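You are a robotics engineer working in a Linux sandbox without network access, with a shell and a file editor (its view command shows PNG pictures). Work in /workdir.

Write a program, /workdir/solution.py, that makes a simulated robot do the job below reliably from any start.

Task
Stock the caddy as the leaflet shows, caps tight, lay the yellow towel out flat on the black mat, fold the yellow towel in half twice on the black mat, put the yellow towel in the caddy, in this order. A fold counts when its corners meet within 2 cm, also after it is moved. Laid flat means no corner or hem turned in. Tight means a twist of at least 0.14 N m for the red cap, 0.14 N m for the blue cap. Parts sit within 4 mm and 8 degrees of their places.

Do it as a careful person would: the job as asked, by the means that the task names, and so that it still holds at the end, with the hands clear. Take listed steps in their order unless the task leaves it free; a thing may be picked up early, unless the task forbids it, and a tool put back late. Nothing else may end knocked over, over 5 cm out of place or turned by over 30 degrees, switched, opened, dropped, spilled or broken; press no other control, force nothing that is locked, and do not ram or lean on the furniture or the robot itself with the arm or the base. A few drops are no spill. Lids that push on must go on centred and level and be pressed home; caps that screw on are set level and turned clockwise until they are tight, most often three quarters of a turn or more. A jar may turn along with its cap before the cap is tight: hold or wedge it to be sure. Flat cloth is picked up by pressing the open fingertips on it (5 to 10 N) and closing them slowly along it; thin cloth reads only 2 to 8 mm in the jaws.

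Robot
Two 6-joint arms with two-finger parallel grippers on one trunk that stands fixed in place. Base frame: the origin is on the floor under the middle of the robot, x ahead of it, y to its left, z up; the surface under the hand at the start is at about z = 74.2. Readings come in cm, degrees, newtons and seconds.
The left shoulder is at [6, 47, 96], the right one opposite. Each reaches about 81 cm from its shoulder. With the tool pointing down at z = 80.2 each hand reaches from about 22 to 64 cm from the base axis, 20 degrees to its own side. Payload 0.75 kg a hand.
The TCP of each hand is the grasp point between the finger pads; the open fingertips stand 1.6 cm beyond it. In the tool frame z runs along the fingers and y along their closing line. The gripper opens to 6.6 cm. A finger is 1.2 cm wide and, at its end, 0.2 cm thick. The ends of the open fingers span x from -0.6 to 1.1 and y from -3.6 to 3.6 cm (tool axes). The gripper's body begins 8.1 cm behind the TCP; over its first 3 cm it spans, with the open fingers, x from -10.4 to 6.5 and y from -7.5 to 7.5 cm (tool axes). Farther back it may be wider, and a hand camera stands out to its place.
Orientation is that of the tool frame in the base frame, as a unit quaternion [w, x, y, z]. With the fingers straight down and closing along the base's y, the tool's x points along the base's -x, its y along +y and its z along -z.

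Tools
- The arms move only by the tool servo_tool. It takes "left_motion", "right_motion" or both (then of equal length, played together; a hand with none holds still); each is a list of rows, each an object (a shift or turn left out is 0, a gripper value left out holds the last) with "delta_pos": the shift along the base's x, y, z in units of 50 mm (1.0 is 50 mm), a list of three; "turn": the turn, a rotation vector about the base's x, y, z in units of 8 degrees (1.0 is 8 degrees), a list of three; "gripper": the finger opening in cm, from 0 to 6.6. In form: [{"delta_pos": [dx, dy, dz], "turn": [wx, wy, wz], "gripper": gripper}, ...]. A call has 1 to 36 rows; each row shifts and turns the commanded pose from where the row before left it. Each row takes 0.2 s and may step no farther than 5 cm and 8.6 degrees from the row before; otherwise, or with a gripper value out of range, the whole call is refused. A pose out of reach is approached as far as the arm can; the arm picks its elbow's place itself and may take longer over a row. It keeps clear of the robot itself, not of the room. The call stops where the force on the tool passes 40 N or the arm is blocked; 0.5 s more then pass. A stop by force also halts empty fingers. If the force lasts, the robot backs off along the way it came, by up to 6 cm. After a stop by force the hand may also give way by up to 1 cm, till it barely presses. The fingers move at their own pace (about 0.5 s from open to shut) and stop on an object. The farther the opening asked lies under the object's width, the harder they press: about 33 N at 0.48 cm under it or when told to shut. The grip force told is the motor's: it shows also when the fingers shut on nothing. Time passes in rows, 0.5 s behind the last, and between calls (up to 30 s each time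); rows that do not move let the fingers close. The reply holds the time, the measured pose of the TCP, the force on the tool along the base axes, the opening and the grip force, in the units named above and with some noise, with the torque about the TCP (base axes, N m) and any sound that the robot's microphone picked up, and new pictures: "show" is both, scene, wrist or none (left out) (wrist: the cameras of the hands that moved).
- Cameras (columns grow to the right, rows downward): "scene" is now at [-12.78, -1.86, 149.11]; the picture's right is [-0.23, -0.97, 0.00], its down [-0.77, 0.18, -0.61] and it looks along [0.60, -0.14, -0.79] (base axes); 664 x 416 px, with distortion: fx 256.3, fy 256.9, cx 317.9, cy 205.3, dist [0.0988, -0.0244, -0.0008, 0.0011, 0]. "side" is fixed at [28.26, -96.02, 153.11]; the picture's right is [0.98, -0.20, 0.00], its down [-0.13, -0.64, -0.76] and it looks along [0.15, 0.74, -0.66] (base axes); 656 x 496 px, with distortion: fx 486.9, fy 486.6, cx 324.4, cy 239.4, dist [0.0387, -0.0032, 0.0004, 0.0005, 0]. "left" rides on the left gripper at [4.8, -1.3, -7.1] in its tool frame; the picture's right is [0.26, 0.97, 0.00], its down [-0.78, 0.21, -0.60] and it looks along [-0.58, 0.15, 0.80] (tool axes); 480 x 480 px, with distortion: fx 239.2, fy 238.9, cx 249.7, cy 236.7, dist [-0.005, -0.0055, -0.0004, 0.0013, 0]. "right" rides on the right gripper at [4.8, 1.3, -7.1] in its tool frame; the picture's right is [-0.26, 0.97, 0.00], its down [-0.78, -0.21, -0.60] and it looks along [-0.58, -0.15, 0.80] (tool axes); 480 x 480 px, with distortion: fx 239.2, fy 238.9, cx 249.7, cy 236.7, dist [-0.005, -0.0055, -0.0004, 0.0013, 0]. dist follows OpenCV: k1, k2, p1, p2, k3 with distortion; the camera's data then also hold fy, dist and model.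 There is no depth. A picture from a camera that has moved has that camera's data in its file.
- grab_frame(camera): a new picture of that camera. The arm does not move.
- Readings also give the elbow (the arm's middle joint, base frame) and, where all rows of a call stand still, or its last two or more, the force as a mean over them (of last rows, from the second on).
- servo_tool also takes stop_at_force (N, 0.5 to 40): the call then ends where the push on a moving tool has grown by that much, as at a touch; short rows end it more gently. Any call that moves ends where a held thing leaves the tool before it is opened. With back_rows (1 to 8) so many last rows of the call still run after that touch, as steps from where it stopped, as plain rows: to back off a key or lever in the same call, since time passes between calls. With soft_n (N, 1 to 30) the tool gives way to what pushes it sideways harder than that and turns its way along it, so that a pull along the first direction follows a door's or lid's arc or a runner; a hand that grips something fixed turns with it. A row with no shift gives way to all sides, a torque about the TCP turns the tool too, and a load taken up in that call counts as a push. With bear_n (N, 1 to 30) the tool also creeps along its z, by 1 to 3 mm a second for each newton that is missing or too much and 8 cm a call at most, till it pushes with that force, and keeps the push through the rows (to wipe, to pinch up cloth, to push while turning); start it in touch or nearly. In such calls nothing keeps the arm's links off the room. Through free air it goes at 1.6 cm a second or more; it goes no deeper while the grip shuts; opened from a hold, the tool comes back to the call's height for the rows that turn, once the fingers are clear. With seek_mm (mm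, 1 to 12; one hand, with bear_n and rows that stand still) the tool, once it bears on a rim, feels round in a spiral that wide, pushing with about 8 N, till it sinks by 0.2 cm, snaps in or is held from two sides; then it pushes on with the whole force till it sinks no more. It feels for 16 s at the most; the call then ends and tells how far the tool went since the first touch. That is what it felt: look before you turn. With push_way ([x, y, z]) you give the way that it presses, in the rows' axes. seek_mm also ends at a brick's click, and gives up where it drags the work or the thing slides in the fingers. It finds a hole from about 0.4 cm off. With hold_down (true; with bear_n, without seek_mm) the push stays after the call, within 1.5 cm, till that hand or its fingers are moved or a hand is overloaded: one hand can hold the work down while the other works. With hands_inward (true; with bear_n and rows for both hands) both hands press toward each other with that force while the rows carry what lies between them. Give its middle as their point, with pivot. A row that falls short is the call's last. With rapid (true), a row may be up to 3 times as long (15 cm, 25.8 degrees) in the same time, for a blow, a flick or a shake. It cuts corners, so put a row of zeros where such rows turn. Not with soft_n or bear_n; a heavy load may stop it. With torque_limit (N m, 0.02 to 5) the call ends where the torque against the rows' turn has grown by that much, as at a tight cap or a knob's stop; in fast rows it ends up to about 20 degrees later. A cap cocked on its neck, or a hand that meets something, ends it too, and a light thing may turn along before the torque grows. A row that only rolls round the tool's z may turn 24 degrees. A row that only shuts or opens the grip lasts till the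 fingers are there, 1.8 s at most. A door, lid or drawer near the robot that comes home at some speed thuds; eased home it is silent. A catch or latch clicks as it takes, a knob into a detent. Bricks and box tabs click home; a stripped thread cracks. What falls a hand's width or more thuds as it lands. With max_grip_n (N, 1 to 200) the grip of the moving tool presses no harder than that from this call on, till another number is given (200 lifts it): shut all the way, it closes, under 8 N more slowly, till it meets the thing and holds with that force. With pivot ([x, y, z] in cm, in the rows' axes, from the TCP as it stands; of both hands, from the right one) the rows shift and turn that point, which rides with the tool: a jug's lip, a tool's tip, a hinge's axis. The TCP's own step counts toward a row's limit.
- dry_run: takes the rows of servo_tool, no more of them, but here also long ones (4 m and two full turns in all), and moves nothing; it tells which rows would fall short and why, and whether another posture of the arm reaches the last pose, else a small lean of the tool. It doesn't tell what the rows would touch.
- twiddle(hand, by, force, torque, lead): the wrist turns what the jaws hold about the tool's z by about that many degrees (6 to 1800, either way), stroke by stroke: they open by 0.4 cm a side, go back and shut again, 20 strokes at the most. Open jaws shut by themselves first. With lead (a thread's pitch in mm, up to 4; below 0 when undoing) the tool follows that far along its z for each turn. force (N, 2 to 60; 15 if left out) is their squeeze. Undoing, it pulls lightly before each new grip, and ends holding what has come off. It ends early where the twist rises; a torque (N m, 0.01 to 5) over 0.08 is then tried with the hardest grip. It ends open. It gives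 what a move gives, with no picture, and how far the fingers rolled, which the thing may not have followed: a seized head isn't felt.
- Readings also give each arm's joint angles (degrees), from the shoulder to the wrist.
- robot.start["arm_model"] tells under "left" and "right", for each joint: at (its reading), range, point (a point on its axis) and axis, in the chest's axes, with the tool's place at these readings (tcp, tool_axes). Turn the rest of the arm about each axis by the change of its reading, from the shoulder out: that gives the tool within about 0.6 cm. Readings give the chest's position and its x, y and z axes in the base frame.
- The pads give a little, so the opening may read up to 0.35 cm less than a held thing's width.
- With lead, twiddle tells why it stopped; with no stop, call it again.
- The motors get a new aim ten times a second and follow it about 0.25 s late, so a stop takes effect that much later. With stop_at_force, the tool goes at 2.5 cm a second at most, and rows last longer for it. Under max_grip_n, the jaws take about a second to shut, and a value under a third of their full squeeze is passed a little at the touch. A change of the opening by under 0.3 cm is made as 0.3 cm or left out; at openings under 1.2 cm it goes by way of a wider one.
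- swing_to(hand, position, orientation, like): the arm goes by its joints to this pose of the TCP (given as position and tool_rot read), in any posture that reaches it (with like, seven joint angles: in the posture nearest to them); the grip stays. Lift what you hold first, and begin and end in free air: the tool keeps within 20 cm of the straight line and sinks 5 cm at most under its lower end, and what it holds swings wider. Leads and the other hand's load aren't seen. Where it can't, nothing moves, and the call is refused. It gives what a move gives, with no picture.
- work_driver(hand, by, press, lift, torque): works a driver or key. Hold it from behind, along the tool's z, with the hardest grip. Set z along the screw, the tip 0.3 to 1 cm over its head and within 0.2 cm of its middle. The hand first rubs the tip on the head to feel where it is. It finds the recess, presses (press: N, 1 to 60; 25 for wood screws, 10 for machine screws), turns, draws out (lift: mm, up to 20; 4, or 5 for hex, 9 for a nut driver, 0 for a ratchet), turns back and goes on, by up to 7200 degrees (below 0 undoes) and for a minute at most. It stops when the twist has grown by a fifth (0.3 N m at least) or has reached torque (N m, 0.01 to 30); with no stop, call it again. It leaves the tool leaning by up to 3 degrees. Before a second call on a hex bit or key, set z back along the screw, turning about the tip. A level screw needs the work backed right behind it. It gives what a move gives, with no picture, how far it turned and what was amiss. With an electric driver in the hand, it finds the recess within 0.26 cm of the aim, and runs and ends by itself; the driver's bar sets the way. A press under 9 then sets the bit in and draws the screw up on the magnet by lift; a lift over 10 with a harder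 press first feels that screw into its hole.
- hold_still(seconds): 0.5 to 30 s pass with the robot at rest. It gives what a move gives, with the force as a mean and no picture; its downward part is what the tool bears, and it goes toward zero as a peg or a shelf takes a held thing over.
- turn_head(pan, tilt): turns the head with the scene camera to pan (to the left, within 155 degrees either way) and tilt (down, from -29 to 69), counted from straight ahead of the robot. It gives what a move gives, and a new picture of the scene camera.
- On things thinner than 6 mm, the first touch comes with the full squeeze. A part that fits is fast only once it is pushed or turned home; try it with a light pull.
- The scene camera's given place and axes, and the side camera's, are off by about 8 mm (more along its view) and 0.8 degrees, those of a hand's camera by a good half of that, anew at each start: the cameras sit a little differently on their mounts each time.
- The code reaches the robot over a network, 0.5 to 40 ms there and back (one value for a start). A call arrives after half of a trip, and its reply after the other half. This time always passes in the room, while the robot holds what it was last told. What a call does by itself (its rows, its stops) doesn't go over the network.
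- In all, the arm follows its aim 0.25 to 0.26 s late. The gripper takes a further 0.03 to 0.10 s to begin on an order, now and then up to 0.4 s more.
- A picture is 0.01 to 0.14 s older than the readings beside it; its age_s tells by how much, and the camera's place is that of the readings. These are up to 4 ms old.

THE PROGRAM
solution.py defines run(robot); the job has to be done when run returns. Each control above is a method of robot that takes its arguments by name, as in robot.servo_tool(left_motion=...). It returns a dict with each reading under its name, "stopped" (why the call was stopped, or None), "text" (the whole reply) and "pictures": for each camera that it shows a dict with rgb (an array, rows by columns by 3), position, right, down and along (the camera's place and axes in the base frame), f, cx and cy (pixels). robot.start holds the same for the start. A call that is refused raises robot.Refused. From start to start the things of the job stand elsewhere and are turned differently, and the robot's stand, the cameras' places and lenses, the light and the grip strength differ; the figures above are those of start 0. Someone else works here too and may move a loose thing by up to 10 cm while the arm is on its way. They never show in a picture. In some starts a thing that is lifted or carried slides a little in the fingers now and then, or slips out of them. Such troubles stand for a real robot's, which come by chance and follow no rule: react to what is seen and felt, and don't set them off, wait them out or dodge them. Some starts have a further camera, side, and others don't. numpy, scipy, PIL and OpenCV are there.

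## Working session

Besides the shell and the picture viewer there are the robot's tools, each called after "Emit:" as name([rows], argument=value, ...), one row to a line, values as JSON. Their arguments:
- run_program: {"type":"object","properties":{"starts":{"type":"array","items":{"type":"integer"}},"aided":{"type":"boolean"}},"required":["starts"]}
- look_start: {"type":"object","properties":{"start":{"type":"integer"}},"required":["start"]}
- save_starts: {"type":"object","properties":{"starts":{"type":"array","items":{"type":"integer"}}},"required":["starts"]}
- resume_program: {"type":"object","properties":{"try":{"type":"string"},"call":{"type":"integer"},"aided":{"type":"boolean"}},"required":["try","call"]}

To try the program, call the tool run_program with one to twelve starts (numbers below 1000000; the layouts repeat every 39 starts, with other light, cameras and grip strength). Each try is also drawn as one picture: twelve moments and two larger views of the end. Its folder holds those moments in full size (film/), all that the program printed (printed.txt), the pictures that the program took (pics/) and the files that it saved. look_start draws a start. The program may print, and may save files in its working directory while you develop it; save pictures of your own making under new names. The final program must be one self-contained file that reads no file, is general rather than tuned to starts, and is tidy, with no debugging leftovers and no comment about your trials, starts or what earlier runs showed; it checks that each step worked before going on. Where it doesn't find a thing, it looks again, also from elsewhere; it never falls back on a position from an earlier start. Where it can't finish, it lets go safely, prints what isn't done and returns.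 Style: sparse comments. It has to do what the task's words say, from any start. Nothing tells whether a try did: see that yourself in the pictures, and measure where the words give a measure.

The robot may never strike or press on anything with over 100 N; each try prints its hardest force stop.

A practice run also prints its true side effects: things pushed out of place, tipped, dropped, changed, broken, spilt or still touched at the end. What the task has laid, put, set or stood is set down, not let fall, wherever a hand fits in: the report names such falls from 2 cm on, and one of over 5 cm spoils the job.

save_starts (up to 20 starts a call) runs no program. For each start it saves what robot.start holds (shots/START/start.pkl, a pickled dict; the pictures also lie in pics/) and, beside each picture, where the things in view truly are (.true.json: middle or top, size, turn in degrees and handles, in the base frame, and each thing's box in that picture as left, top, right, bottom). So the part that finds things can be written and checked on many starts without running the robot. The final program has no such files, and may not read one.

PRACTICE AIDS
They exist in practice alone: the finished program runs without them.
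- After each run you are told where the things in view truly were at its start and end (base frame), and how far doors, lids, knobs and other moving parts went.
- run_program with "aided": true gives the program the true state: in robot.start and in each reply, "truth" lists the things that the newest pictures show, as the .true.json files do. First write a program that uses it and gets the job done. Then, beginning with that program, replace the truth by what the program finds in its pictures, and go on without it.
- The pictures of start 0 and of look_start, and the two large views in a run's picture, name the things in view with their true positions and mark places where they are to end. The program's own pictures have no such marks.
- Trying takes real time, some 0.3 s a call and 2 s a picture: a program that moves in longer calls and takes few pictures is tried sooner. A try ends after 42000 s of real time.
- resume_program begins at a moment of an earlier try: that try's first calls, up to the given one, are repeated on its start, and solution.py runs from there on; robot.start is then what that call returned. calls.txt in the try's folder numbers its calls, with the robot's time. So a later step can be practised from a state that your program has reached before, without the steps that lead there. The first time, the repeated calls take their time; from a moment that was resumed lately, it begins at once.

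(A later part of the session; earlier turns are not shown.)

```bash
cd /workdir && cat src/50_cloth.py
```

```text
# ---------------------------------------------------------------- the towel

TOWEL = 32.0
CLOTH = MAT_TOP + 0.2
NIPPED, RELEASE, CLOSEST = 0.06, 2.2, 23.0
STEPS = {1: 0.12, 2: 0.45}
TABLETOP = Chart((16, -72), (76, 58), 0.25)


class Shape:
    """The towel's outline, seen from above."""

    def __init__(self, chart, contour):
        self.cell = chart.cell
        self.rim = np.column_stack([chart.low + contour[:, 0, ::-1] * chart.cell, np.full(len(contour), CLOTH)])
        self.inside = chart.xy[cv2.drawContours(np.zeros(chart.xy.shape[:2], np.uint8), [contour], 0, 1, -1) > 0]
        self.area, self.middle = len(self.inside) * chart.cell ** 2, at_height(self.inside.mean(0), CLOTH)

    def around(self, point, radius=3.5):
        """The bearing into the cloth from a point of its rim, and the angle that it fills there."""
        near = self.inside[np.linalg.norm(self.inside - point[:2], axis=1) < radius]
        return bearing(near.mean(0) - point[:2]), 360 * len(near) * self.cell ** 2 / (math.pi * radius ** 2)

    def entry(self, point, way):
        """Where the line through `point` along the bearing `way` enters the cloth."""
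        offsets = self.rim - point
        aside = abs(offsets @ heading(way + 90))
        depths = offsets[aside < aside.min() + 0.6] @ heading(way)
        return point + np.median(depths[depths < depths.min() + 1.5]) * heading(way)

    def squared(self, point, way):
        """Where the two edges cross that meet near `point`; a corner itself may be curled."""
        for side in (1, -1, 1):
            along, across = way + 45 * side, way - 45 * side
            point = point + (self.entry(point + 3 * heading(across), along) - point) @ heading(along) * heading(along)
        return point

    def centred(self, point, way):
        """A tip, shifted sideways to the middle of the cloth just behind it."""
        offsets = (self.inside - point[:2]) @ np.array([heading(way)[:2], heading(way + 90)[:2]]).T
        behind = offsets[(abs(offsets[:, 0] - 2) < 0.8) & (abs(offsets[:, 1]) < 5), 1]
        return point + behind.sum() / max(len(behind), 1) * heading(way + 90)

    def tip(self, way, near=None, within=4.0):
        """The point of the rim that lies farthest back against the bearing `way`."""
        depth = self.rim @ heading(way)
        if near is not None:
            depth = depth + 3 * np.maximum(np.linalg.norm(self.rim - near, axis=1) - within, 0)
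        return self.rim[depth.argmin()]

    def corners(self):
        """Near right, far right, far left and near left, and the bearing of the sides that run ahead."""
        ahead = wrap(cv2.minAreaRect(self.rim[:, :2].astype(np.float32))[2], 90)
        return [self.tip(ahead + 45 + 90 * k) for k in range(4)], ahead

    def stray(self, corners):
        """How far the rim strays from the quadrilateral."""
        polygon = np.array(corners, np.float32)[:, :2].copy()
        return max(abs(cv2.pointPolygonTest(polygon, (float(x), float(y)), True)) for x, y, _ in self.rim)


def spot_towel(view, chart=TABLETOP):
    hue = chart.lay(view, view.share["yellow"], CLOTH) > 0.5
    if hue.sum() * chart.cell ** 2 < 3:
        return None
    paint = chart.lay(view, view.field["yellow"], CLOTH)
    mask = (hue & (paint > 0.3 * np.median(paint[hue]))).astype(np.uint8)
    return Shape(chart, max(cv2.findContours(mask, cv2.RETR_EXTERNAL, cv2.CHAIN_APPROX_NONE)[0], key=cv2.contourArea))


class Hold:
    """A pinch at a point of the rim: at a "tip", a "square" corner or an "edge". `way` leads from there into the cloth.

    The inner finger stands `depth` in along the bearing `into`; the outer one pushes the rim up against it."""

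    def __init__(self, point, way, kind="tip", into=None, depth=2.8, aside=0.0, yaw=None, layers=1, lean=6):
        self.point, self.way, self.kind, self.lean = point, way, kind, lean
        self.into = way if into is None else into
        self.yaw = self.into + 90 if yaw is None else yaw
        self.grip, self.opening, self.step = depth * heading(self.into) + aside, depth + 0.9, STEPS[layers]

    def deepen(self):
        self.grip, self.opening, self.step = self.grip + 0.6 * heading(self.into), self.opening + 0.8, self.step + 0.12

    def dip(self, opening):
        """The tilt that has the outer finger on the mat while the inner one stands on the layers."""
        return min(math.degrees(self.step / opening), 12)

    def middle(self):
        return self.point + self.grip - self.opening / 2 * heading(self.into)

    def standing(self, arm):
        return arm.standing(at_height(self.middle(), MAT_TOP), self.yaw, self.lean, self.into, self.dip(self.opening))

    def pose(self, arm):
        pose = self.standing(arm)[0]
        if pose is None:
            raise Failure(f"the {arm.name} hand can't reach the towel")
        return pose

    def find(self, view, within=3.5):
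        shape = spot_towel(view, Chart(self.point - 9, self.point + 9, 0.1))
        if shape is None:
            raise Failure("the towel is not where it was")
        point = shape.entry(self.point, self.way) if self.kind == "edge" else shape.tip(self.way, self.point, within)
        if self.kind == "square":
            point = min(shape.squared(point, self.way), point, key=lambda one: span(one, point) > 2)
        if self.kind == "bunch":
            point = shape.centred(point, self.way)
        if span(point, self.point) > within + 2:
            raise Failure("the towel is not where it was")
        note("find", self.kind, point, point - self.point, wrap(shape.around(point)[0] - self.way), shape.around(point)[1])  #dbg
        self.point = point


class Tuck(Hold):
    """A pinch that closes across the way into the cloth, and gathers all layers into a ridge."""

    def __init__(self, point, way, kind, depth, opening, lean=6):
        super().__init__(point, way, kind, depth=depth, yaw=way, lean=lean)
        self.opening = opening

    def deepen(self):
        self.grip, self.opening = self.grip + 0.5 * heading(self.way), min(self.opening + 0.8, WIDE_OPEN)

    def dip(self, opening):
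        return 0

    def middle(self):
        return self.point + self.grip


def fingertips(arm):
    return arm.pose.at(TIP)


class Folder:
    def __init__(self, rig, mat):
        self.rig, self.mat = rig, mat
        self.near = mat.p[0] - MAT_SIZE[0] / 2
        self.held, self.slants, self.tried = {}, {}, []

    def holding(self, arm, point, turn):
        return arm.facing(point, 0, turn, TIP, self.slants.get(arm, 0 * UP))

    def survey(self):
        shape = self.rig.search(spot_towel, "towel")
        report("survey", shape)  #dbg
        return shape

    def glance(self):
        shape = spot_towel(self.rig.overview())
        if shape is None:
            raise Failure("the towel is not in sight")
        report("glance", shape)  #dbg
        return shape

    def sweep(self, ways, dips, width, force, steps):
        """Bears down and takes the jaws to `width`, while the finger on the side that `ways` points to stands still."""
        rig, left = self.rig, steps
        while left > 0:
            rows = {}
            for arm, way in ways.items():
                side = arm.pose.R[:, 1] * np.sign(arm.pose.R[:, 1] @ heading(way))
                roll = np.cross(side, UP) * np.clip(dips[arm] - math.degrees(side[2]), -8, 8) / steps
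                side = at_height(side, 0)
                widths = np.linspace(arm.width, max(width, 1.3), left + 1).tolist() + [0.0] * (width == 0)
                shift, out = side * (arm.width - width) / 2, heading(arm.outward(arm.read.p))
                slack = at_height(arm.read.p - arm.aim.p + 0.15 * unit(shift) + 0.4 * out * np.clip(2 * unit(shift) @ out, -1, 1), 0)
                rows[arm] = [{"delta_pos": (slack / 5).tolist()}, {"delta_pos": [0, 0, 0]}] + [
                    {"delta_pos": (side * (before - after) / 10).tolist(), "turn": (roll / 8 * (after > 0)).tolist(), "gripper": after}
                    for before, after in zip(widths, widths[1:])] + [{"gripper": width}]
                arm.aim = arm.aim.nudged(np.r_[slack + shift, left * roll])
            was = {arm: fingertips(arm) + arm.width / 2 * heading(way) for arm, way in ways.items()}  #dbg
            reply = rig.play(rows, bear_n=force, push_way=DOWN, max_grip_n=200)
            note("sweep", *(arm.width for arm in ways), "anchor slid", *(fingertips(arm) + arm.width / 2 * heading(way) - was[arm] for arm, way in ways.items()), (reply["stopped"] or "")[:60])  #dbg
            left = left - 1 if reply["stopped"] and any(abs(arm.width - width) > 0.9 for arm in ways) else 0

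    def gather(self, arms):
        for _ in range(3):
            if self.rig.jaws(arms, 0, 0, bear_n=7, push_way=DOWN, max_grip_n=200)["stopped"] is None:
                return

    def touch(self, goals, force):
        self.rig.steer({arm: goal.raised(3) for arm, goal in goals.items()}, step=2.0)
        self.rig.descend(goals, 1.4, 0.5)
        self.rig.press(goals, force, 4)
        note("pressed", *(arm.pose.to(goal)[:3] for arm, goal in goals.items()), *(fingertips(arm) for arm in goals))  #dbg

    def pinch(self, holds):
        rig, missing = self.rig, dict(holds)
        self.slants = {arm: slant for arm, slant in self.slants.items() if arm in self.held}
        for _ in range(3):
            rig.travel({arm: hold.pose(arm).raised(7) for arm, hold in missing.items()}, 88, grip=WIDE_OPEN)
            for arm, hold in missing.items():
                hold.find(rig.look(arm))
            rig.play({arm: [{"gripper": hold.opening}] for arm, hold in missing.items()})
            self.touch({arm: hold.pose(arm) for arm, hold in missing.items()}, 7)
            grips = {arm: hold.grip + at_height(fingertips(arm) - hold.middle(), 0) for arm, hold in missing.items()}
            if any(isinstance(hold, Tuck) for hold in missing.values()):
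                self.gather(missing)
            else:
                self.sweep({arm: hold.into for arm, hold in missing.items()}, {arm: hold.dip(2.0) for arm, hold in missing.items()}, 0, 6, 3)
            for arm in missing: snap(rig, arm, "shut")  #dbg
            lifted = {arm: [arm.pose.raised(3)] for arm in missing}
            for _ in range(2):
                with suppress(Failure):
                    rig.move(lifted, step=0.8)
                    break
            for arm, hold in list(missing.items()):
                note("grip", grips[arm], arm.width, LOG[-1]["reply"][arm.name + "_finger_force"])  #dbg
                if NIPPED < arm.width < 1.4:
                    missing.pop(arm).grip = grips[arm]
                    self.held[arm] = fingertips(arm), wrap(bearing(arm.pose.R[:, 1]) - 90 - arm.outward(hold.point))
                else:
                    hold.deepen()
            if not missing:
                return
        raise Failure("the towel doesn't come into the fingers")

    def iron(self, strokes):
        """For each (corner, bearing, distance): one finger holds the cloth that far behind the corner, the other wipes it out."""
        goals = {arm: arm.standing(at_height(corner - distance * heading(way), MAT_TOP), way - 90 * arm.side, into=way, dip=1.5)[0]
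                 for arm, (corner, way, distance) in strokes.items()}
        self.rig.travel({arm: goal.raised(5) for arm, goal in goals.items()}, 82, grip=0)
        self.touch(goals, 2)
        for arm in goals: snap(self.rig, arm, "anchored")  #dbg
        self.sweep({arm: way + 180 for arm, (_, way, _) in strokes.items()}, dict.fromkeys(goals, -1.5), WIDE_OPEN, 2, 7)
        for arm in goals: snap(self.rig, arm, "swept")  #dbg
        self.rig.move({arm: [arm.pose.raised(7)] for arm in goals}, step=2.0)
        for arm in goals: snap(self.rig, arm, "ironed")  #dbg

    def lead(self, ways, step=3.0):
        """Leads the fingertips that hold the towel along straight legs, given as (point, yaw)."""
        paths = {arm: [] for arm in ways}
        for stops in zip(*ways.values()):
            excess = sum(heading(arm.outward(point)) * max(norm(point - arm.shoulder) - FULL_REACH, 0)
                         for arm, (point, _) in zip(ways, stops))
            stops = [(point - excess, yaw) for point, yaw in stops]
            turns = {arm: self.held[arm][1] if yaw is None else np.clip(wrap(yaw - arm.outward(point)), -150, 150)
                     for arm, (point, yaw) in zip(ways, stops)}
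            count = max(1, *(math.ceil(max(norm(point - self.held[arm][0]) / step, abs(turns[arm] - self.held[arm][1]) / 40))
                             for arm, (point, _) in zip(ways, stops)))
            for arm, (point, _) in zip(ways, stops):
                (start, was), turn = self.held[arm], turns[arm]
                paths[arm] += [self.holding(arm, start + (point - start) * k, was + (turn - was) * k)
                               for k in np.arange(1, count + 1) / count]
                self.held[arm] = point, turn
        self.rig.move(paths, step=4.9)
        note("led", *(fingertips(arm) for arm in ways), *(arm.width for arm in self.held))  #dbg
        if not all(NIPPED < arm.width < 1.4 for arm in self.held):
            raise Failure("the towel is not in the fingers")

    def release(self, *arms, at=None, rise=0.4, lift=7.0):
        rig = self.rig
        goals = {arm: self.holding(arm, at_height((at or {}).get(arm, self.held[arm][0]), MAT_TOP + rise), self.held[arm][1])
                 for arm in arms}
        rig.descend(goals, 0.8, 0.0)
        if at:
            rig.settle(goals, 0.3, 2)
        for arm in arms: snap(rig, arm, "down")  #dbg
        rig.jaws(arms, RELEASE)
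        note("open", *(fingertips(arm) - goal.at(TIP) for arm, goal in goals.items()))  #dbg
        for arm in arms:
            del self.held[arm]
        self.guide({arm: goal.at(TIP) + lift * UP for arm, goal in goals.items()})
        for arm in arms: snap(rig, arm, "freed")  #dbg

    def guide(self, points):
        """Takes empty fingertips to these points and keeps the way that they face."""
        self.rig.steer({arm: self.holding(arm, point, wrap(bearing(arm.pose.R[:, 1]) - 90 - arm.outward(point)))
                        for arm, point in points.items()}, step=2.0)

    def drop(self):
        """After a failure: whatever is still held is lowered onto the table and let go."""
        for arm in self.held:
            self.held[arm] = fingertips(arm), self.held[arm][1]
        for arm in [arm for arm in self.held if arm.width < NIPPED]:
            del self.held[arm]
        if self.held:
            spots = {arm: vec(np.clip(point[0], self.near + 12, self.near + 24), arm.side * np.clip(arm.side * point[1], 4, 24), CLOTH + 3)
                     for arm, (point, _) in self.held.items()}
            self.rig.travel({arm: arm.facing(spot, 4, self.held[arm][1], TIP) for arm, spot in spots.items()}, 84)
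            self.held = {arm: (spot, self.held[arm][1]) for arm, spot in spots.items()}
            self.release(*self.held)
        self.rig.jaws(self.rig.arms, 3.0)
< truncated lines 287-311 >
... * bend - 2 * rim[-1][0], step, hold))
            note("beside", rim[-1], bend, options[-1][0])  #dbg
        return min(options)[2]

    def hang(self, start, way, length, body, square=True):
        """Lifts the towel by both hands and hangs it taut over `start`, across `way`; `square` turns the pads along it."""
        left, right = (self.held[arm][0] for arm in self.rig.arms)
        line, across, apart = bearing(left - right), wrap(way, 180) + 90, np.clip(span(left, right) - 1, CLOSEST, 27.5)
        swing, rise, ways = wrap(across - line), 0.375 * (left + right) + 0.25 * body, {}
        for arm, (point, turn) in self.held.items():
            yaw, outward = arm.outward(point) + turn, arm.outward(start + heading(across) * arm.side * apart / 2)
            change = swing + square * wrap(line - yaw, 180)
            change -= 180 * np.sign(yaw + change - outward) * (abs(yaw + change - outward) > 175)
            note("hang", arm.name, turn, change - swing, swing, yaw + change - outward)  #dbg
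            self.slants[arm] = 3 * (apart - 27.5) * arm.side * heading(across)
            ways[arm] = [(at_height(rise + (start - rise) * k, CLOTH + height) + heading(line + swing * k) * arm.side * apart / 2,
                          yaw + (0.2 + 0.8 * k) * change) for k, height in ((0, 15), (0.3, length), (0.65, length + 4), (1, length + 4))]
        self.lead(ways, 4.0)
        self.stretch(heading(across))

    def stretch(self, across):
        """Parts the hands till the towel holds them back, then eases off."""
        left, right = arms = self.rig.arms
        for _ in range(11):
            self.rig.command({arm: [arm.aim.shifted(0.8 * arm.side * across)] for arm in arms})
            lag = (left.aim.p - left.read.p - right.aim.p + right.read.p) @ across
            note("stretch", span(fingertips(left), fingertips(right)), lag)  #dbg
            if lag > 2.1:
                break
        middle, apart = (self.held[left][0] + self.held[right][0]) / 2, span(fingertips(left), fingertips(right)) - 0.5 * lag - 0.3
        self.lead({arm: [(middle + across * arm.side * max(apart, CLOSEST) / 2, None)] for arm in arms})
        snap(self.rig, None, "hang")  #dbg

    def shake(self, way):
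        aims = {arm: arm.aim for arm in self.held}
        self.rig.command({arm: [aim.shifted(by * heading(way)) for by in (-7, -7, 1, -7, 1, 1, 0, 0, 0, 0)] for arm, aim in aims.items()},
                         step=14, rapid=True)

    def lay(self, start, way, length, drag):
        """Lays the hanging towel down from `start` along the bearing `way`, and draws it that way all the while."""
        middle = sum(point for point, _ in self.held.values()) / 2
        legs = [(length * k * (2 - k) + drag * k, max(length * (1 - k), 2)) for k in (0.02, 0.15, 0.3, 0.5, 0.7, 0.85, 1)]
        ways = {arm: [(at_height(point - middle + start + by * heading(way), CLOTH + height), arm.outward(point) + turn) for by, height in legs]
                for arm, (point, turn) in self.held.items()}
        self.lead(ways, 2.5)
        return {arm: stops[-1][0] for arm, stops in ways.items()}

    def lay_away(self, body):
        start = vec(self.near + 3, 0, CLOTH)
        self.hang(start, 0, TOWEL - 1, body)
        if OPT["shake"]: self.shake(180)  #dbg
        self.lay(start, 0, TOWEL - 1, min(6, 35 - start[0]))

    def lay_out(self, body):
        """Lays the towel toward the robot onto the mat."""
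        start = vec(self.near + TOWEL + 9, np.clip(-13, self.mat.p[1] - 4, self.mat.p[1] + 4.3), CLOTH)
        self.hang(start, 180, TOWEL - 1, body)
        if OPT["shake"]: self.shake(0)  #dbg
        self.release(*self.rig.arms, at=self.lay(start, 180, TOWEL - 1, 6.5), rise=0.8, lift=5)

    def first_hold(self, shape):
        options = []
        for point in shape.rim[::4]:
            way, angle = shape.around(point)
            arm = min(self.rig.arms, key=lambda one: span(point, one.shoulder))
            cost = angle + 6 * max(span(point, arm.shoulder) - 58, 0) + 60 * sum(span(point, other) < 3 for other in self.tried)
            options.append((cost - 4 * span(point, shape.middle), len(options), arm, point, way))
        arm, point, way = min(options)[2:]
        self.tried.append(point)
        return arm, Tuck(point, way, "tip", 2.2, 4.4)

    def spread(self, shape):
        """Gets two neighbouring corners into the hands, and lays the towel open by them."""
        rig = self.rig
        arm, hold = self.first_hold(shape)
        for swaps in range(4):
            other = rig.arms[arm is rig.left]
            self.pinch({arm: hold})
            shape, tail = self.trail(arm, hold)
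            if swaps and norm(fingertips(arm) - tail) > 42 - 3 * swaps:
                break
            self.lead({arm: [(vec(self.near + 14, 26 * arm.side, CLOTH + 2), None)]})
            self.release(arm)
            rig.park(arm)
            way = shape.around(tail)[0]
            arm, hold = other, Hold(tail, way, yaw=way + 90 * other.side)
        else:
            raise Failure("no corner of the towel is found")
        self.pinch({other: self.beside(other, shape, tail)})
        start, way = vec(self.near + 5, 7 * other.side, CLOTH), -12 * other.side
        self.hang(start, way, 0.8 * TOWEL, shape.middle, square=False)
        self.lay(start, way, 0.8 * TOWEL, 4)
        self.release(other)
        rig.park(other)
        shape = self.glance()
        corner = shape.tip(way)
        note("second", corner, *shape.around(corner), norm(corner - fingertips(arm)))  #dbg
        if not CLOSEST < norm(corner - fingertips(arm)) < TOWEL + 5:
            raise Failure("the towel doesn't open")
        way = shape.around(corner)[0]
        self.pinch({other: Hold(corner, way, yaw=way - 90 * other.side)})
        self.lay_away(shape.middle)
        self.release(*rig.arms, rise=0.9, lift=5)

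    def hems(self, corners, ahead, yaws):
        return {arm: Hold(corner, ahead - 45 * arm.side, "square", ahead, 2.4, 1.2 * heading(ahead - 90 * arm.side), ahead + yaw)
                for arm, corner, yaw in zip(self.rig.arms, (corners[3], corners[0]), yaws)}

    def on_mat(self, corners):
        return all((abs(self.mat.local(corner)[:2]) < vec(*MAT_SIZE) / 2 + 0.4).all() for corner in corners)

    def flatten(self):
        """Gives the corners and the bearing of the towel, once it lies flat on the mat."""
        lays = 0
        for rounds_left in range(OPT["rounds"], -1, -1):
            try:
                shape = self.survey()
                corners, ahead = shape.corners()
                sides, diagonals = ([span(corners[k - step], corners[k]) for k in range(4)] for step in (1, 2))
                note("state", shape.area, ahead, vec(*sides), vec(*diagonals[:2]), vec(*(shape.around(c)[1] for c in corners)), shape.stray(corners), self.on_mat(corners))  #dbg
                flat = min(sides) > TOWEL - 2 and min(diagonals) > 1.34 * TOWEL and shape.stray(corners) < 1.4 and shape.area > 0.99 * TOWEL ** 2
                if flat and self.on_mat(corners) and abs(ahead) < 12:
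                    return corners, ahead
                if not rounds_left:
                    break
                holds = self.hems(corners, ahead, (-90, 90))
                reached = all(hold.standing(arm)[1] < 60 for arm, hold in holds.items())
                if sides[0] < TOWEL - 5 or shape.area < 0.7 * TOWEL ** 2 or not reached or lays == 4:
                    lays = 0
                    self.spread(shape)
                    continue
                self.pinch(holds)
                lays += 1
                if sides[0] < TOWEL - 2.5 or lays == 3:
                    self.lay_away(shape.middle)
                    self.release(*holds, rise=0.9, lift=5)
                elif lays == 2:
                    self.lay_away(shape.middle)
                    self.lay_out(vec(self.near + 20, 0, CLOTH))
                else:
                    self.lay_out(shape.middle)
            except Failure as failure:
                note("FAIL", failure)  #dbg
                self.drop()
        raise Failure("the towel doesn't come to lie flat")

    def folded(self, sizes):
        """Gives the corners and the bearing of the towel, if it lies on the mat as a rectangle of these sides."""
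        shape = self.survey()
        corners, ahead = shape.corners()
        sides = vec(*(span(corners[k - 1], corners[k]) for k in range(4)))
        note("folded", shape.area, ahead, sides, shape.stray(corners), *(corner[:2] for corner in corners))  #dbg
        if abs(sides - np.tile(sizes, 2)).max() > 3.5 or shape.stray(corners) > 2.5 or not self.on_mat(corners):
            raise Failure("the fold is not even")
        return corners, ahead

    def drape(self, holds, angle, line):
        """Hangs the towel and turns it by `angle`, draws its lower half onto the mat with the hem at `line`,
        and brings the held edge back onto that hem. So the held corners need not turn over."""
        middle, turn, ways, marks = sum(hold.point for hold in holds.values()) / 2, rot(0, 0, angle), {}, {}
        for arm, hold in holds.items():
            was, ahead = heading(hold.into), heading(hold.into + angle)
            depth = hold.grip @ was
            length, offset = TOWEL + 1.4 - depth, hold.point + hold.grip - depth * was - middle
            start, end = middle + 14 * was, line - 7 * ahead
            legs = [(-7, length + 3)] * 3 + [(-6, length - 0.5), (3, length - 3), (11, length - 6.5), (22, 16.5),
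                                             (20, 12), (15, 12), (6.5, 6)]
            ways[arm] = [(middle + offset + 6 * was + 14 * UP, hold.yaw)]
            ways[arm] += [(start + (end - start) * k + rot(0, 0, k * angle) @ offset + (length + 3) * UP, hold.yaw + k * angle)
                          for k in (0, 0.25, 0.5, 0.75)]
            ways[arm] += [(line + turn @ offset + by * ahead + height * UP, hold.yaw + angle) for by, height in legs]
            marks[arm] = Hold(line + turn @ (hold.point - middle), hold.way + angle)
        self.lead({arm: stops[:8] for arm, stops in ways.items()}, 3.0)
        snap(self.rig, None, "hang")  #dbg
        self.lead({arm: stops[8:13] for arm, stops in ways.items()}, 2.0)
        snap(self.rig, None, "drawn")  #dbg
        self.lead({arm: stops[13:] for arm, stops in ways.items()}, 2.0)
        snap(self.rig, None, "over")  #dbg
        for arm, mark in marks.items():
            mark.find(self.rig.look(arm))
        one, other = (mark.point for mark in marks.values())
        first, second = (hold.point for hold in holds.values())
        turn = rot(0, 0, bearing(one - other) - bearing(first - second))
        ends = {arm: (one + other) / 2 + turn @ (hold.point + hold.grip - 0.9 * heading(hold.into) - middle) for arm, hold in holds.items()}
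        note("ends", *ends.values())  #dbg
        self.lead({arm: [(at_height(end, CLOTH + 2.2), ways[arm][-1][1])] for arm, end in ends.items()}, 1.5)
        self.release(*holds, at=ends, rise=0.9, lift=5.0)

    def fold_once(self, corners, ahead):
        """Leaves a strip that runs ahead, with the corners on its right."""
        holds = self.hems(corners, ahead, (-90, -90))
        self.pinch(holds)
        line = vec(max(self.near + 18, 44), min(self.mat.p[1] + 4.3, -17), CLOTH)
        self.drape(holds, 90 - ahead, line)

    def fold_again(self, corners, ahead):
        """Takes the near end of the strip over onto the far one. The hands work close together, so they lean apart."""
        left, right = self.rig.arms
        along, across = heading(ahead), heading(ahead + 90)
        holds = {right: Hold(corners[0], ahead + 45, "square", ahead, 3.3, 2.6 * across, ahead + 90, 2),
                 left: Hold(corners[3], ahead - 45, "tip", ahead, 2.4, -1.0 * across, ahead - 90, 2, 33)}
        self.pinch({right: holds[right]})
        self.lead({right: [(at_height(self.held[right][0], CLOTH + 4), None)]})
        snap(self.rig, right, "lifted")  #dbg
        self.slants[right] = 34 * across
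        self.lead({right: [(at_height(self.held[right][0], CLOTH + 3), ahead + 90)]})
        self.rig.steer({right: self.holding(right, *self.held[right])})
        snap(self.rig, right, "leant")  #dbg
        self.pinch({left: holds[left]})
        self.slants[left] = -self.slants[right]
        draw = (max(self.near + 5, 33) - np.mean(corners, 0)[0]) * along
        marks = {left: Hold(corners[2] + draw, ahead - 135), right: Hold(corners[1] + draw, ahead + 135)}
        spine = np.mean(corners, 0) + draw
        starts = {arm: at_height(hold.point + hold.grip, CLOTH) for arm, hold in holds.items()}
        legs = [(-10.5, 10.5), (-5, 12), (1, 12), (TOWEL / 2 - 6, 5.5)]
        ways = {arm: [(start + ((spine - start) @ along + by) * along + height * UP, holds[arm].yaw) for by, height in legs]
                for arm, start in starts.items()}
        self.lead({arm: stops[:1] for arm, stops in ways.items()}, 2.0)
        snap(self.rig, None, "drawn")  #dbg
        self.lead({arm: stops[1:] for arm, stops in ways.items()}, 2.0)
        snap(self.rig, None, "over")  #dbg
        ends = {}
        for arm, mark in marks.items():
            mark.find(self.rig.look(arm))
            ends[arm] = mark.point + 0.65 * holds[arm].grip @ across * across - 1.5 * along
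            note("end", mark.point, holds[arm].grip, ends[arm])  #dbg
        self.lead({arm: [(at_height(end, CLOTH + 3), holds[arm].yaw)] for arm, end in ends.items()}, 1.5)
        self.release(*holds, at=ends, rise=1.3, lift=5.0)
        self.guide({arm: fingertips(arm) + vec(0, 10 * arm.side, 4) for arm in holds})

    def stow(self, corners, ahead, bay):
        """Carries the towel by all four corners at once, and lays it down along a diagonal of the bay."""
        arm, way, length = self.rig.right, ahead + 135, 20.0
        self.pinch({arm: Tuck(corners[1], way, "bunch", 2.3, WIDE_OPEN, -3)})
        start, slope = self.held[arm][0], bay.R @ heading(-45)
        yaw = arm.outward(start) + self.held[arm][1] + wrap(bearing(-slope) - way)
        self.lead({arm: [(at_height(start + 1.5 * heading(way), CLOTH + 8), None)]}, 2.0)
        snap(self.rig, arm, "peeled")  #dbg
        self.lead({arm: [(at_height(start + 7 * heading(way), CLOTH + length + 7), None), (bay.p - 10.5 * slope + (length + 7) * UP, yaw)]
                   + [(bay.p - 10.5 * slope + (length + 2) * UP, yaw)] * 2}, 2.0)
        snap(self.rig, None, "hang")  #dbg
        self.lead({arm: [(bay.p + by * slope + height * UP, yaw)
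                         for by, height in ((-9.5, length), (-3, length - 2.5), (3, length - 7), (7, 6), (8, 2.5))]}, 1.5)
        self.release(arm, rise=0.8)
        shape = self.survey()
        note("stowed", shape.area, bay.local(shape.middle), abs(bay.local(shape.rim)[:, :2]).max())  #dbg
        if abs(bay.local(shape.middle)[:2]).max() > 5 or shape.area < 0.14 * TOWEL ** 2:
            raise Failure("the towel doesn't lie in the caddy")
```

```bash
cd /workdir && sed -n 283,315p src/50_cloth.py; cat src/90_main.py; cat dev/foot.py
```

```text
            self.rig.travel({arm: arm.facing(spot, 4, self.held[arm][1], TIP) for arm, spot in spots.items()}, 84)
            self.held = {arm: (spot, self.held[arm][1]) for arm, spot in spots.items()}
            self.release(*self.held)
        self.rig.jaws(self.rig.arms, 3.0)

    def trail(self, arm, hold):
        """Hangs the towel from one hand and draws it out across the table, so that a corner trails."""
        (point, turn), x = self.held[arm], self.near + 14
        start, yaw = vec(x, -14 * arm.side, CLOTH + 47), arm.outward(point) + turn - hold.way - 90 * arm.side
        self.lead({arm: [(0.75 * at_height(point, CLOTH + 26) + 0.25 * at_height(start, CLOTH + 26), None),
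                         (start, yaw), (start, None)]}, 4.5)
        snap(self.rig, None, "hang")  #dbg
        self.lead({arm: [(vec(x, 8 * arm.side, CLOTH + 32), yaw), (vec(x, 31 * arm.side, CLOTH + 11), yaw)]})
        shape = self.glance()
        tail = shape.tip(90 * arm.side)
        note("kite", norm(fingertips(arm) - tail), tail, *shape.around(tail))  #dbg
        if norm(fingertips(arm) - tail) > 1.5 * TOWEL:
            raise Failure("the towel is not in the fingers")
        return shape, tail

    def beside(self, arm, shape, tail):
        """A hold on one of the edges that meet at the tail."""
        count, options = len(shape.rim), []
        for step in (1, -1):
            rim = shape.rim[(np.linalg.norm(shape.rim - tail, axis=1).argmin() + step * np.arange(count)) % count]
            rim = rim[:(np.linalg.norm(rim - tail, axis=1) > 9.5).argmax() + 1]
            bend = abs(np.cross(unit(rim[-1] - rim[0]), rim - rim[0])[:, 2]).max()
            hold = Tuck(rim[-1], shape.around(rim[-1])[0], "edge", 1.3, 4.4)
            options.append((hold.standing(arm)[1] + 25 * bend - 2 * rim[-1][0], step, hold))
            note("beside", rim[-1], bend, options[-1][0])  #dbg
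        return min(options)[2]

    def hang(self, start, way, length, body, square=True):
# ---------------------------------------------------------------- the job

def fold_and_stow(folder, stocker):
    for tries_left in range(OPT["tries"])[::-1]:
        try:
            folder.fold_once(*folder.flatten())
            folder.fold_again(*folder.folded((TOWEL / 2, TOWEL)))
            folder.stow(*folder.folded((TOWEL / 2, TOWEL / 2)), stocker.bay())
            return
        except Failure as failure:
            note("FAIL", failure)  #dbg
            folder.drop()
            if not tries_left:
                raise


def run(robot):
    rig, undone = Rig(robot), ["stocking the caddy", "laying out, folding and stowing the towel"]
    try:
        mat = rig.calibrate()
        choose(rig)  #dbg
        stocker = Stocker(rig, mat)
        stocker.stock()
        undone.pop(0)
        fold_and_stow(Folder(rig, mat), stocker)
        print("Done.")
    except (Failure, robot.Refused) as failure:
        print(f"Not done: {', '.join(undone)} ({failure}).")
    with suppress(Failure, robot.Refused):
        rig.park(*rig.arms)


# ---- development harness
import pickle, traceback, time as _time
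LOG, TRUTH, NOTES = [], {}, []
np.set_printoptions(suppress=True, precision=2, linewidth=200)
def _fmt(a):
    if isinstance(a, (float, np.floating)): return '%.2f' % a
    if isinstance(a, np.ndarray) and a.ndim == 1: return '[' + ' '.join('%.2f' % x for x in a) + ']'
    return str(a).replace('\n', ' ')
def note(*a):
    NOTES.append('%d %s' % (len(LOG) - 1, ' '.join(map(_fmt, a))))
    if ECHO: print(NOTES[-1])
ECHO = False
def truth(name, key):
    return np.array(TRUTH[name][key], float) if name in TRUTH and key in TRUTH[name] else np.full(3, np.nan)
def _tn(part): return part.colour + (' cap' if part.kind == 'cap' else ' sample bottle')
def foot_of(part): return truth(_tn(part), 'centre') - part.height / 2 * UP
def well_of(part): return at_height(truth('black mat', 'top') + vec(7.97, -36.5 + (5.79 if part.colour == 'red' else -5.79), 0), CADDY_TOP)
def yaws(part): return 'yaw cap %s bottle %s tilt %s' % (truth(part.colour + ' cap', 'yaw'), truth(part.colour + ' sample bottle', 'yaw'), truth(part.colour + ' cap', 'tilt'))
OPT = {"rounds": 7, "tries": 1, "shake": 0}
def choose(rig):
    rng = np.random.default_rng(int(abs(rig.left.offsets[5]) * 1e6))
    OPT.update(shake=int(rng.integers(2)))
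    note("OPT", OPT)
def towel():
    t = TRUTH.get('yellow towel', {})
    return 'open %s top %s own %s' % (t.get('lies_open'), t.get('top_z'), str(t.get('own_corners')).replace(' ', ''))
def report(tag, shape): note('@' + tag, shape.area, towel())
def snap(rig, arm, tag):
    rig.picture(arm.name if arm else 'scene')
    if not arm:
        try: rig.picture('side')
        except Exception: pass
    note('@' + tag, arm.name if arm else '', towel())
class _Tap:
    def __init__(self, robot):
        self._r, self.Refused, self.start = robot, robot.Refused, robot.start
        self._keep('start', {}, robot.start)
    def _keep(self, name, args, reply):
        r = dict(reply); r['pictures'] = {c: {k: v for k, v in p.items() if k != 'rgb'} for c, p in reply.get('pictures', {}).items()}
        LOG.append({'call': name, 'args': args, 'reply': r, 'real': _time.time()})
        for t in reply.get('truth') or []: TRUTH[t['name']] = t
    def __getattr__(self, name):
        def call(**args):
            reply = getattr(self._r, name)(**args); self._keep(name, args, reply); return reply
        return call
_run = run
def run(robot):
    try:
        _run(_Tap(robot))
    except Exception:
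        note('EXC', traceback.format_exc()); print(traceback.format_exc()[-330:])
    finally:
        if not ECHO:
            pickle.dump(LOG, open('log.pkl', 'wb')); open('notes.txt', 'w').write('\n'.join(NOTES) + '\n')
```

```bash
cd /workdir && cat src/30_rig.py
```

```text
# ---------------------------------------------------------------- the robot

def camera_pose(picture):
    axes = np.column_stack([picture["right"], picture["down"], picture["along"]])
    return Pose(vec(*picture["position"]), Rotation.from_matrix(axes).as_matrix())


class Arm:
    """`read` and `aim` are poses as the motors count them; all others are true poses."""

    def __init__(self, name, side):
        self.name, self.side, self.shoulder = name, side, vec(6, 47 * side, 96)
        self.offsets, self.drift = np.zeros(6), np.zeros(6)
        self.mount = self.cast = self.read = self.aim = self.width = None
        self.parked = Pose(vec(22, 54 * side, 106), tool(15 * side))

    def joints(self, pose):
        wrist = pose.p - HAND * pose.R[:, 2] - self.shoulder
        d = min(norm(wrist), UPPER_ARM + FOREARM - 1e-6)
        inner = math.degrees(math.acos((UPPER_ARM ** 2 + d * d - FOREARM ** 2) / (2 * UPPER_ARM * d)))
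        bend = math.degrees(math.acos((d * d - UPPER_ARM ** 2 - FOREARM ** 2) / (2 * UPPER_ARM * FOREARM)))
        upper = math.degrees(math.atan2(math.hypot(*wrist[:2]), wrist[2])) - inner
        hand = (rot(0, 0, bearing(wrist)) @ rot(0, upper + bend, 0)).T @ pose.R
        roll, pitch = bearing(hand[:, 2]), math.degrees(math.acos(np.clip(hand[2, 2], -1, 1)))
        if abs(roll) > 90:
            roll, pitch = wrap(roll + 180), -pitch
        twist = bearing(((rot(0, 0, roll) @ rot(0, pitch, 0)).T @ hand)[:, 0])
        return vec(bearing(wrist), upper - UPPER_ARM_BEND, bend + UPPER_ARM_BEND, roll, pitch, twist)

    def forward(self, q):
        upper, fore = (rot(0, 0, q[0]) @ rot(0, angle, 0) for angle in (q[1] + UPPER_ARM_BEND, q[1] + q[2]))
        R = fore @ rot(0, 0, q[3]) @ rot(0, q[4], 0) @ rot(0, 0, q[5])
        return Pose(self.shoulder + UPPER_ARM * upper[:, 2] + FOREARM * fore[:, 2] + HAND * R[:, 2], R)

    @property
    def pose(self):
        return self.forward(self.joints(self.read) + self.offsets)

    def reaches(self, pose):
        q, body = self.joints(pose), pose.at(BODY)
        radial = np.column_stack([np.linalg.norm((body - self.shoulder)[:, :2], axis=1), body[:, 2]])
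        clear = not ((body[:, [0, 2]] < PLATFORM).all(1) | (radial < PEDESTAL).all(1)).any()
        return clear and -95 < q[1] < 66 and 32 < q[2] < 165 and 12 < q[4] < 120 and abs(q[5]) < 165

    def outward(self, point):
        return bearing(point - self.shoulder)

    def facing(self, point, lean=0.0, turn=0.0, local=0 * TIP, slant=0 * UP):
        """The pose with `local` at `point` and the lean nearest to `lean` that is in reach."""
        way = self.outward(point)
        for angle in lean + np.array(sorted(range(-16, 96, 2), key=abs)):
            tilt = slant + angle * heading(way)
            pose = placing(local, point, rot(*np.cross(tilt, UP)) @ tool(way + turn))
            if self.reaches(pose):
                return pose
        raise Failure(f"the {self.name} hand can't reach that far")

    def standing(self, point, yaw, best=6, into=0.0, dip=0.0):
        """The pose with both fingertips at `point` that faces as nearly `yaw` as the reach allows, and its cost.

        It is tilted by `dip`, so that the finger toward the bearing `into` stands higher than the other."""
        options = [(abs(wrap(turn, 180)) + 0.8 * abs(lean - best) + 20 * (abs(turn) > 90), turn, lean)
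                   for turn in range(-180, 180, 10) for lean in range(-30, 37, 3)
                   if abs(wrap(yaw + turn - self.outward(point))) < 150]
        for cost, turn, lean in sorted(options):
            pose = placing(TIP, point, rot(*dip * heading(into - 90)) @ tool(yaw + turn, lean))
            if self.reaches(pose) and self.reaches(pose.raised(7)):
                return pose, cost
        return None, math.inf


class Rig:
    def __init__(self, robot):
        self.robot = robot
        self.arms = self.left, self.right = Arm("left", 1), Arm("right", -1)
        self.scene_error, self.scene_cast = np.zeros(6), None
        self.note(robot.start)
        for arm in self.arms:
            arm.aim = arm.read

    def note(self, reply):
        for arm in self.arms:
            w, x, y, z = reply[arm.name + "_tool_rot"]
            arm.read = Pose(vec(*reply[arm.name + "_position"]), Rotation.from_quat([x, y, z, w]).as_matrix())
            arm.width = reply[arm.name + "_grip_width"]
        return reply

    def play(self, rows, **options):
        count = len(next(iter(rows.values())))
        for first in range(0, count, 36):
            motions = {arm.name + "_motion": rows[arm][first:first + 36] for arm in rows}
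            reply = self.note(self.robot.servo_tool(**motions, **options))
            LOG[-1]["aim"] = {arm.name: tuple(arm.aim) for arm in self.arms}  #dbg
            if reply["stopped"]:
                break
        for arm in rows:
            if reply["stopped"] or f"{arm.name} hand out of reach" in reply["text"]:
                note("RESYNC", arm.name, reply["stopped"] or [s for s in reply["text"].split("\n") if "out of reach" in s])  #dbg
                arm.aim = arm.read
            elif "bear_n" in options:
                arm.aim = Pose(at_height(arm.aim.p, arm.read.p[2]), arm.aim.R)
        return reply

    def command(self, paths, step=4.5, grip=None, **options):
        """Takes the arms, in step with each other, through poses as the motors count them."""
        rows = {arm: [] for arm in paths}
        for goals in zip(*paths.values()):
            legs = [(goal.p - arm.aim.p, rotvec(goal.R @ arm.aim.R.T)) for arm, goal in zip(paths, goals)]
            sweep = 24.0 if options.get("rapid") else 8.4
            count = max(max(1, math.ceil(norm(shift) / step), math.ceil(norm(turn) / sweep)) for shift, turn in legs)
            for arm, goal, (shift, turn) in zip(paths, goals, legs):
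                row = {"delta_pos": (shift / count / 5).tolist(), "turn": (turn / count / 8).tolist()}
                if grip is not None:
                    row["gripper"] = grip
                rows[arm] += [row] * count
                way = arm.joints(goal) - arm.joints(arm.aim)
                arm.aim, arm.drift = goal, np.clip(arm.drift + way / (JOINT_SLACK + 0.01), -1, 1)
        reply = self.play(rows, **options)
        if reply["stopped"] and not {"bear_n", "torque_limit", "stop_at_force"} & set(options):
            raise Failure(reply["stopped"])
        return reply

    def move(self, paths, **options):
        return self.command({arm: [arm.forward(arm.joints(pose) - arm.offsets) for pose in path]
                             for arm, path in paths.items()}, **options)

    def steer(self, goals, **options):
        """Moves each joint by what is left of its way, and by its slack where it turns round."""
        aims = {}
        for arm, goal in goals.items():
            way = arm.joints(goal) - arm.offsets - arm.joints(arm.read)
            slack = JOINT_SLACK * (np.sign(way) - arm.drift) * 0.6 * (abs(way) > 0.15)
            aims[arm] = [arm.forward(arm.joints(arm.aim) + way + slack)]
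        return self.command(aims, **options)

    def descend(self, goals, *rises):
        for rise in rises:
            if rise == rises[-1] or any(arm.pose.p[2] > goal.p[2] + rise + 0.2 for arm, goal in goals.items()):
                self.steer({arm: goal.raised(rise) for arm, goal in goals.items()}, step=2.0)

    def settle(self, goals, tolerance, tries=3):
        for _ in range(tries):
            if max(norm(goal.p - arm.pose.p) for arm, goal in goals.items()) > tolerance:
                self.steer(goals)

    def travel(self, goals, height, **options):
        """Up, across at no less than `height`, and down."""
        paths = {}
        for arm, goal in goals.items():
            start, end = (pose.raised(max(height - pose.p[2], 0)) for pose in (arm.pose, goal))
            start, end = (pose if arm.reaches(pose) else arm.facing(pose.p) for pose in (start, end))
            middle = Pose((start.p + end.p) / 2, arm.forward((arm.joints(start) + arm.joints(end)) / 2).R)
            paths[arm] = [start, middle, end, goal, goal]
        self.move(paths, **options)
        for arm in goals:
            arm.aim = arm.aim.nudged(0.5 * arm.aim.to(arm.read))

    def jaws(self, arms, *widths, **options):
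        return self.play({arm: [{"gripper": float(width)} for width in widths] for arm in arms}, **options)

    def press(self, arms, force, rows, **options):
        return self.play({arm: [{"delta_pos": [0, 0, 0]}] * rows for arm in arms}, bear_n=force, push_way=DOWN, **options)

    def park(self, *arms, **options):
        goals = {arm: arm.parked for arm in arms if norm(arm.pose.p - arm.parked.p) > 4}
        if goals:
            self.travel(goals, 96, **options)

    def picture(self, camera):
        return self.robot.grab_frame(camera=camera)["pictures"][camera]

    def look(self, arm, hide_fingers=True):
        view = View(self.picture(arm.name), arm.pose.carry(arm.mount), arm.cast)
        if hide_fingers:
            view.hide_fingers(arm.pose, arm.width)
        return view

    def overview(self):
        picture = self.picture("scene")
        return View(picture, camera_pose(picture).nudged(self.scene_error), self.scene_cast)

    def search(self, find, name):
        """Looks over the worktop from the head, then from the hands, till find(view) gives something."""
        self.park(*self.arms)
        found = find(self.overview())
        for arm, y in ((self.left, 30), (self.left, 8), (self.right, -18), (self.right, -48)):
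            if found is None:
                self.travel({arm: arm.facing(vec(40, y, 106))}, 96)
                found = find(self.look(arm))
                self.park(arm)
        if found is None:
            raise Failure(f"the {name} is not in sight")
        return found

    def calibrate(self):
        """Finds the mat, and from its edges how far the joints and the cameras are off."""
        self.move({arm: [arm.pose.raised(8), arm.parked] for arm in self.arms}, grip=WIDE_OPEN)
        for pan, tilt in ((-25, 40), (15, 40), (-6, 48))[::-1]:
            picture = self.note(self.robot.turn_head(pan=pan, tilt=tilt))["pictures"]["scene"]
            self.scene_cast = colour_cast(picture["rgb"])
            scene = View(picture, camera_pose(picture), self.scene_cast)
            mat = spot_mat(scene)
            if mat:
                break
        else:
            raise Failure("the black mat is not in sight")
        shots = [shot for arm in self.arms for shot in self.shots_of_mat(arm, mat)]

        def model(x):
            placed = upright(mat.p + vec(x[0], x[1], 0), x[2])
            edges = mat_edges(scene, placed, scene.pose.nudged(x[3:9]))
            for arm, q, view in shots:
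                offsets = x[9:15] if arm is self.left else x[15:21]
                edges += mat_edges(view, placed, arm.forward(q + offsets).carry(arm.mount))
            return edges

        spread = [2, 2, 1.5] + [0.9] * 6 + [0.7, 1, 1, 1.5, 1.5, 4] * 2
        x, quality = fit_edges(model, spread, (40, 30, 20, 12, 7, 4, 3))
        note("cal", x, quality, mat.p + vec(x[0], x[1], 0) - truth("black mat", "top"))  #dbg
        self.scene_error, self.left.offsets, self.right.offsets = x[3:9], x[9:15], x[15:21]
        return upright(mat.p + vec(x[0], x[1], 0), x[2])

    def shots_of_mat(self, arm, mat):
        taken = []
        for swing, turn, z in ((-8, 20, 101), (10, -20, 95), (0, 0, 90)):
            way = heading(arm.outward(mat.p) + swing * arm.side)
            point = at_height(arm.shoulder + way * min(span(mat.p, arm.shoulder) - 8, 50), z)
            self.travel({arm: arm.facing(point, -8, turn * arm.side)}, 96)
            taken.append((arm.read, self.picture(arm.name)))
        self.park(arm)
        read, picture = taken[0]
        rgb = np.mean([shot["rgb"] for _, shot in taken], 0).astype(np.uint8)
        arm.cast = colour_cast(np.vstack([shot["rgb"] for _, shot in taken]))
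        arm.mount = fit_mount(View({**picture, "rgb": rgb}, read.relative(camera_pose(picture)), arm.cast), arm.width)
        note("mount", arm.name, arm.mount.p)  #dbg
        shots = []
        for read, picture in taken:
            view = View(picture, read.carry(arm.mount), arm.cast)
            view.hide_fingers(read, arm.width)
            shots.append((arm, arm.joints(read), view))
        return shots
```

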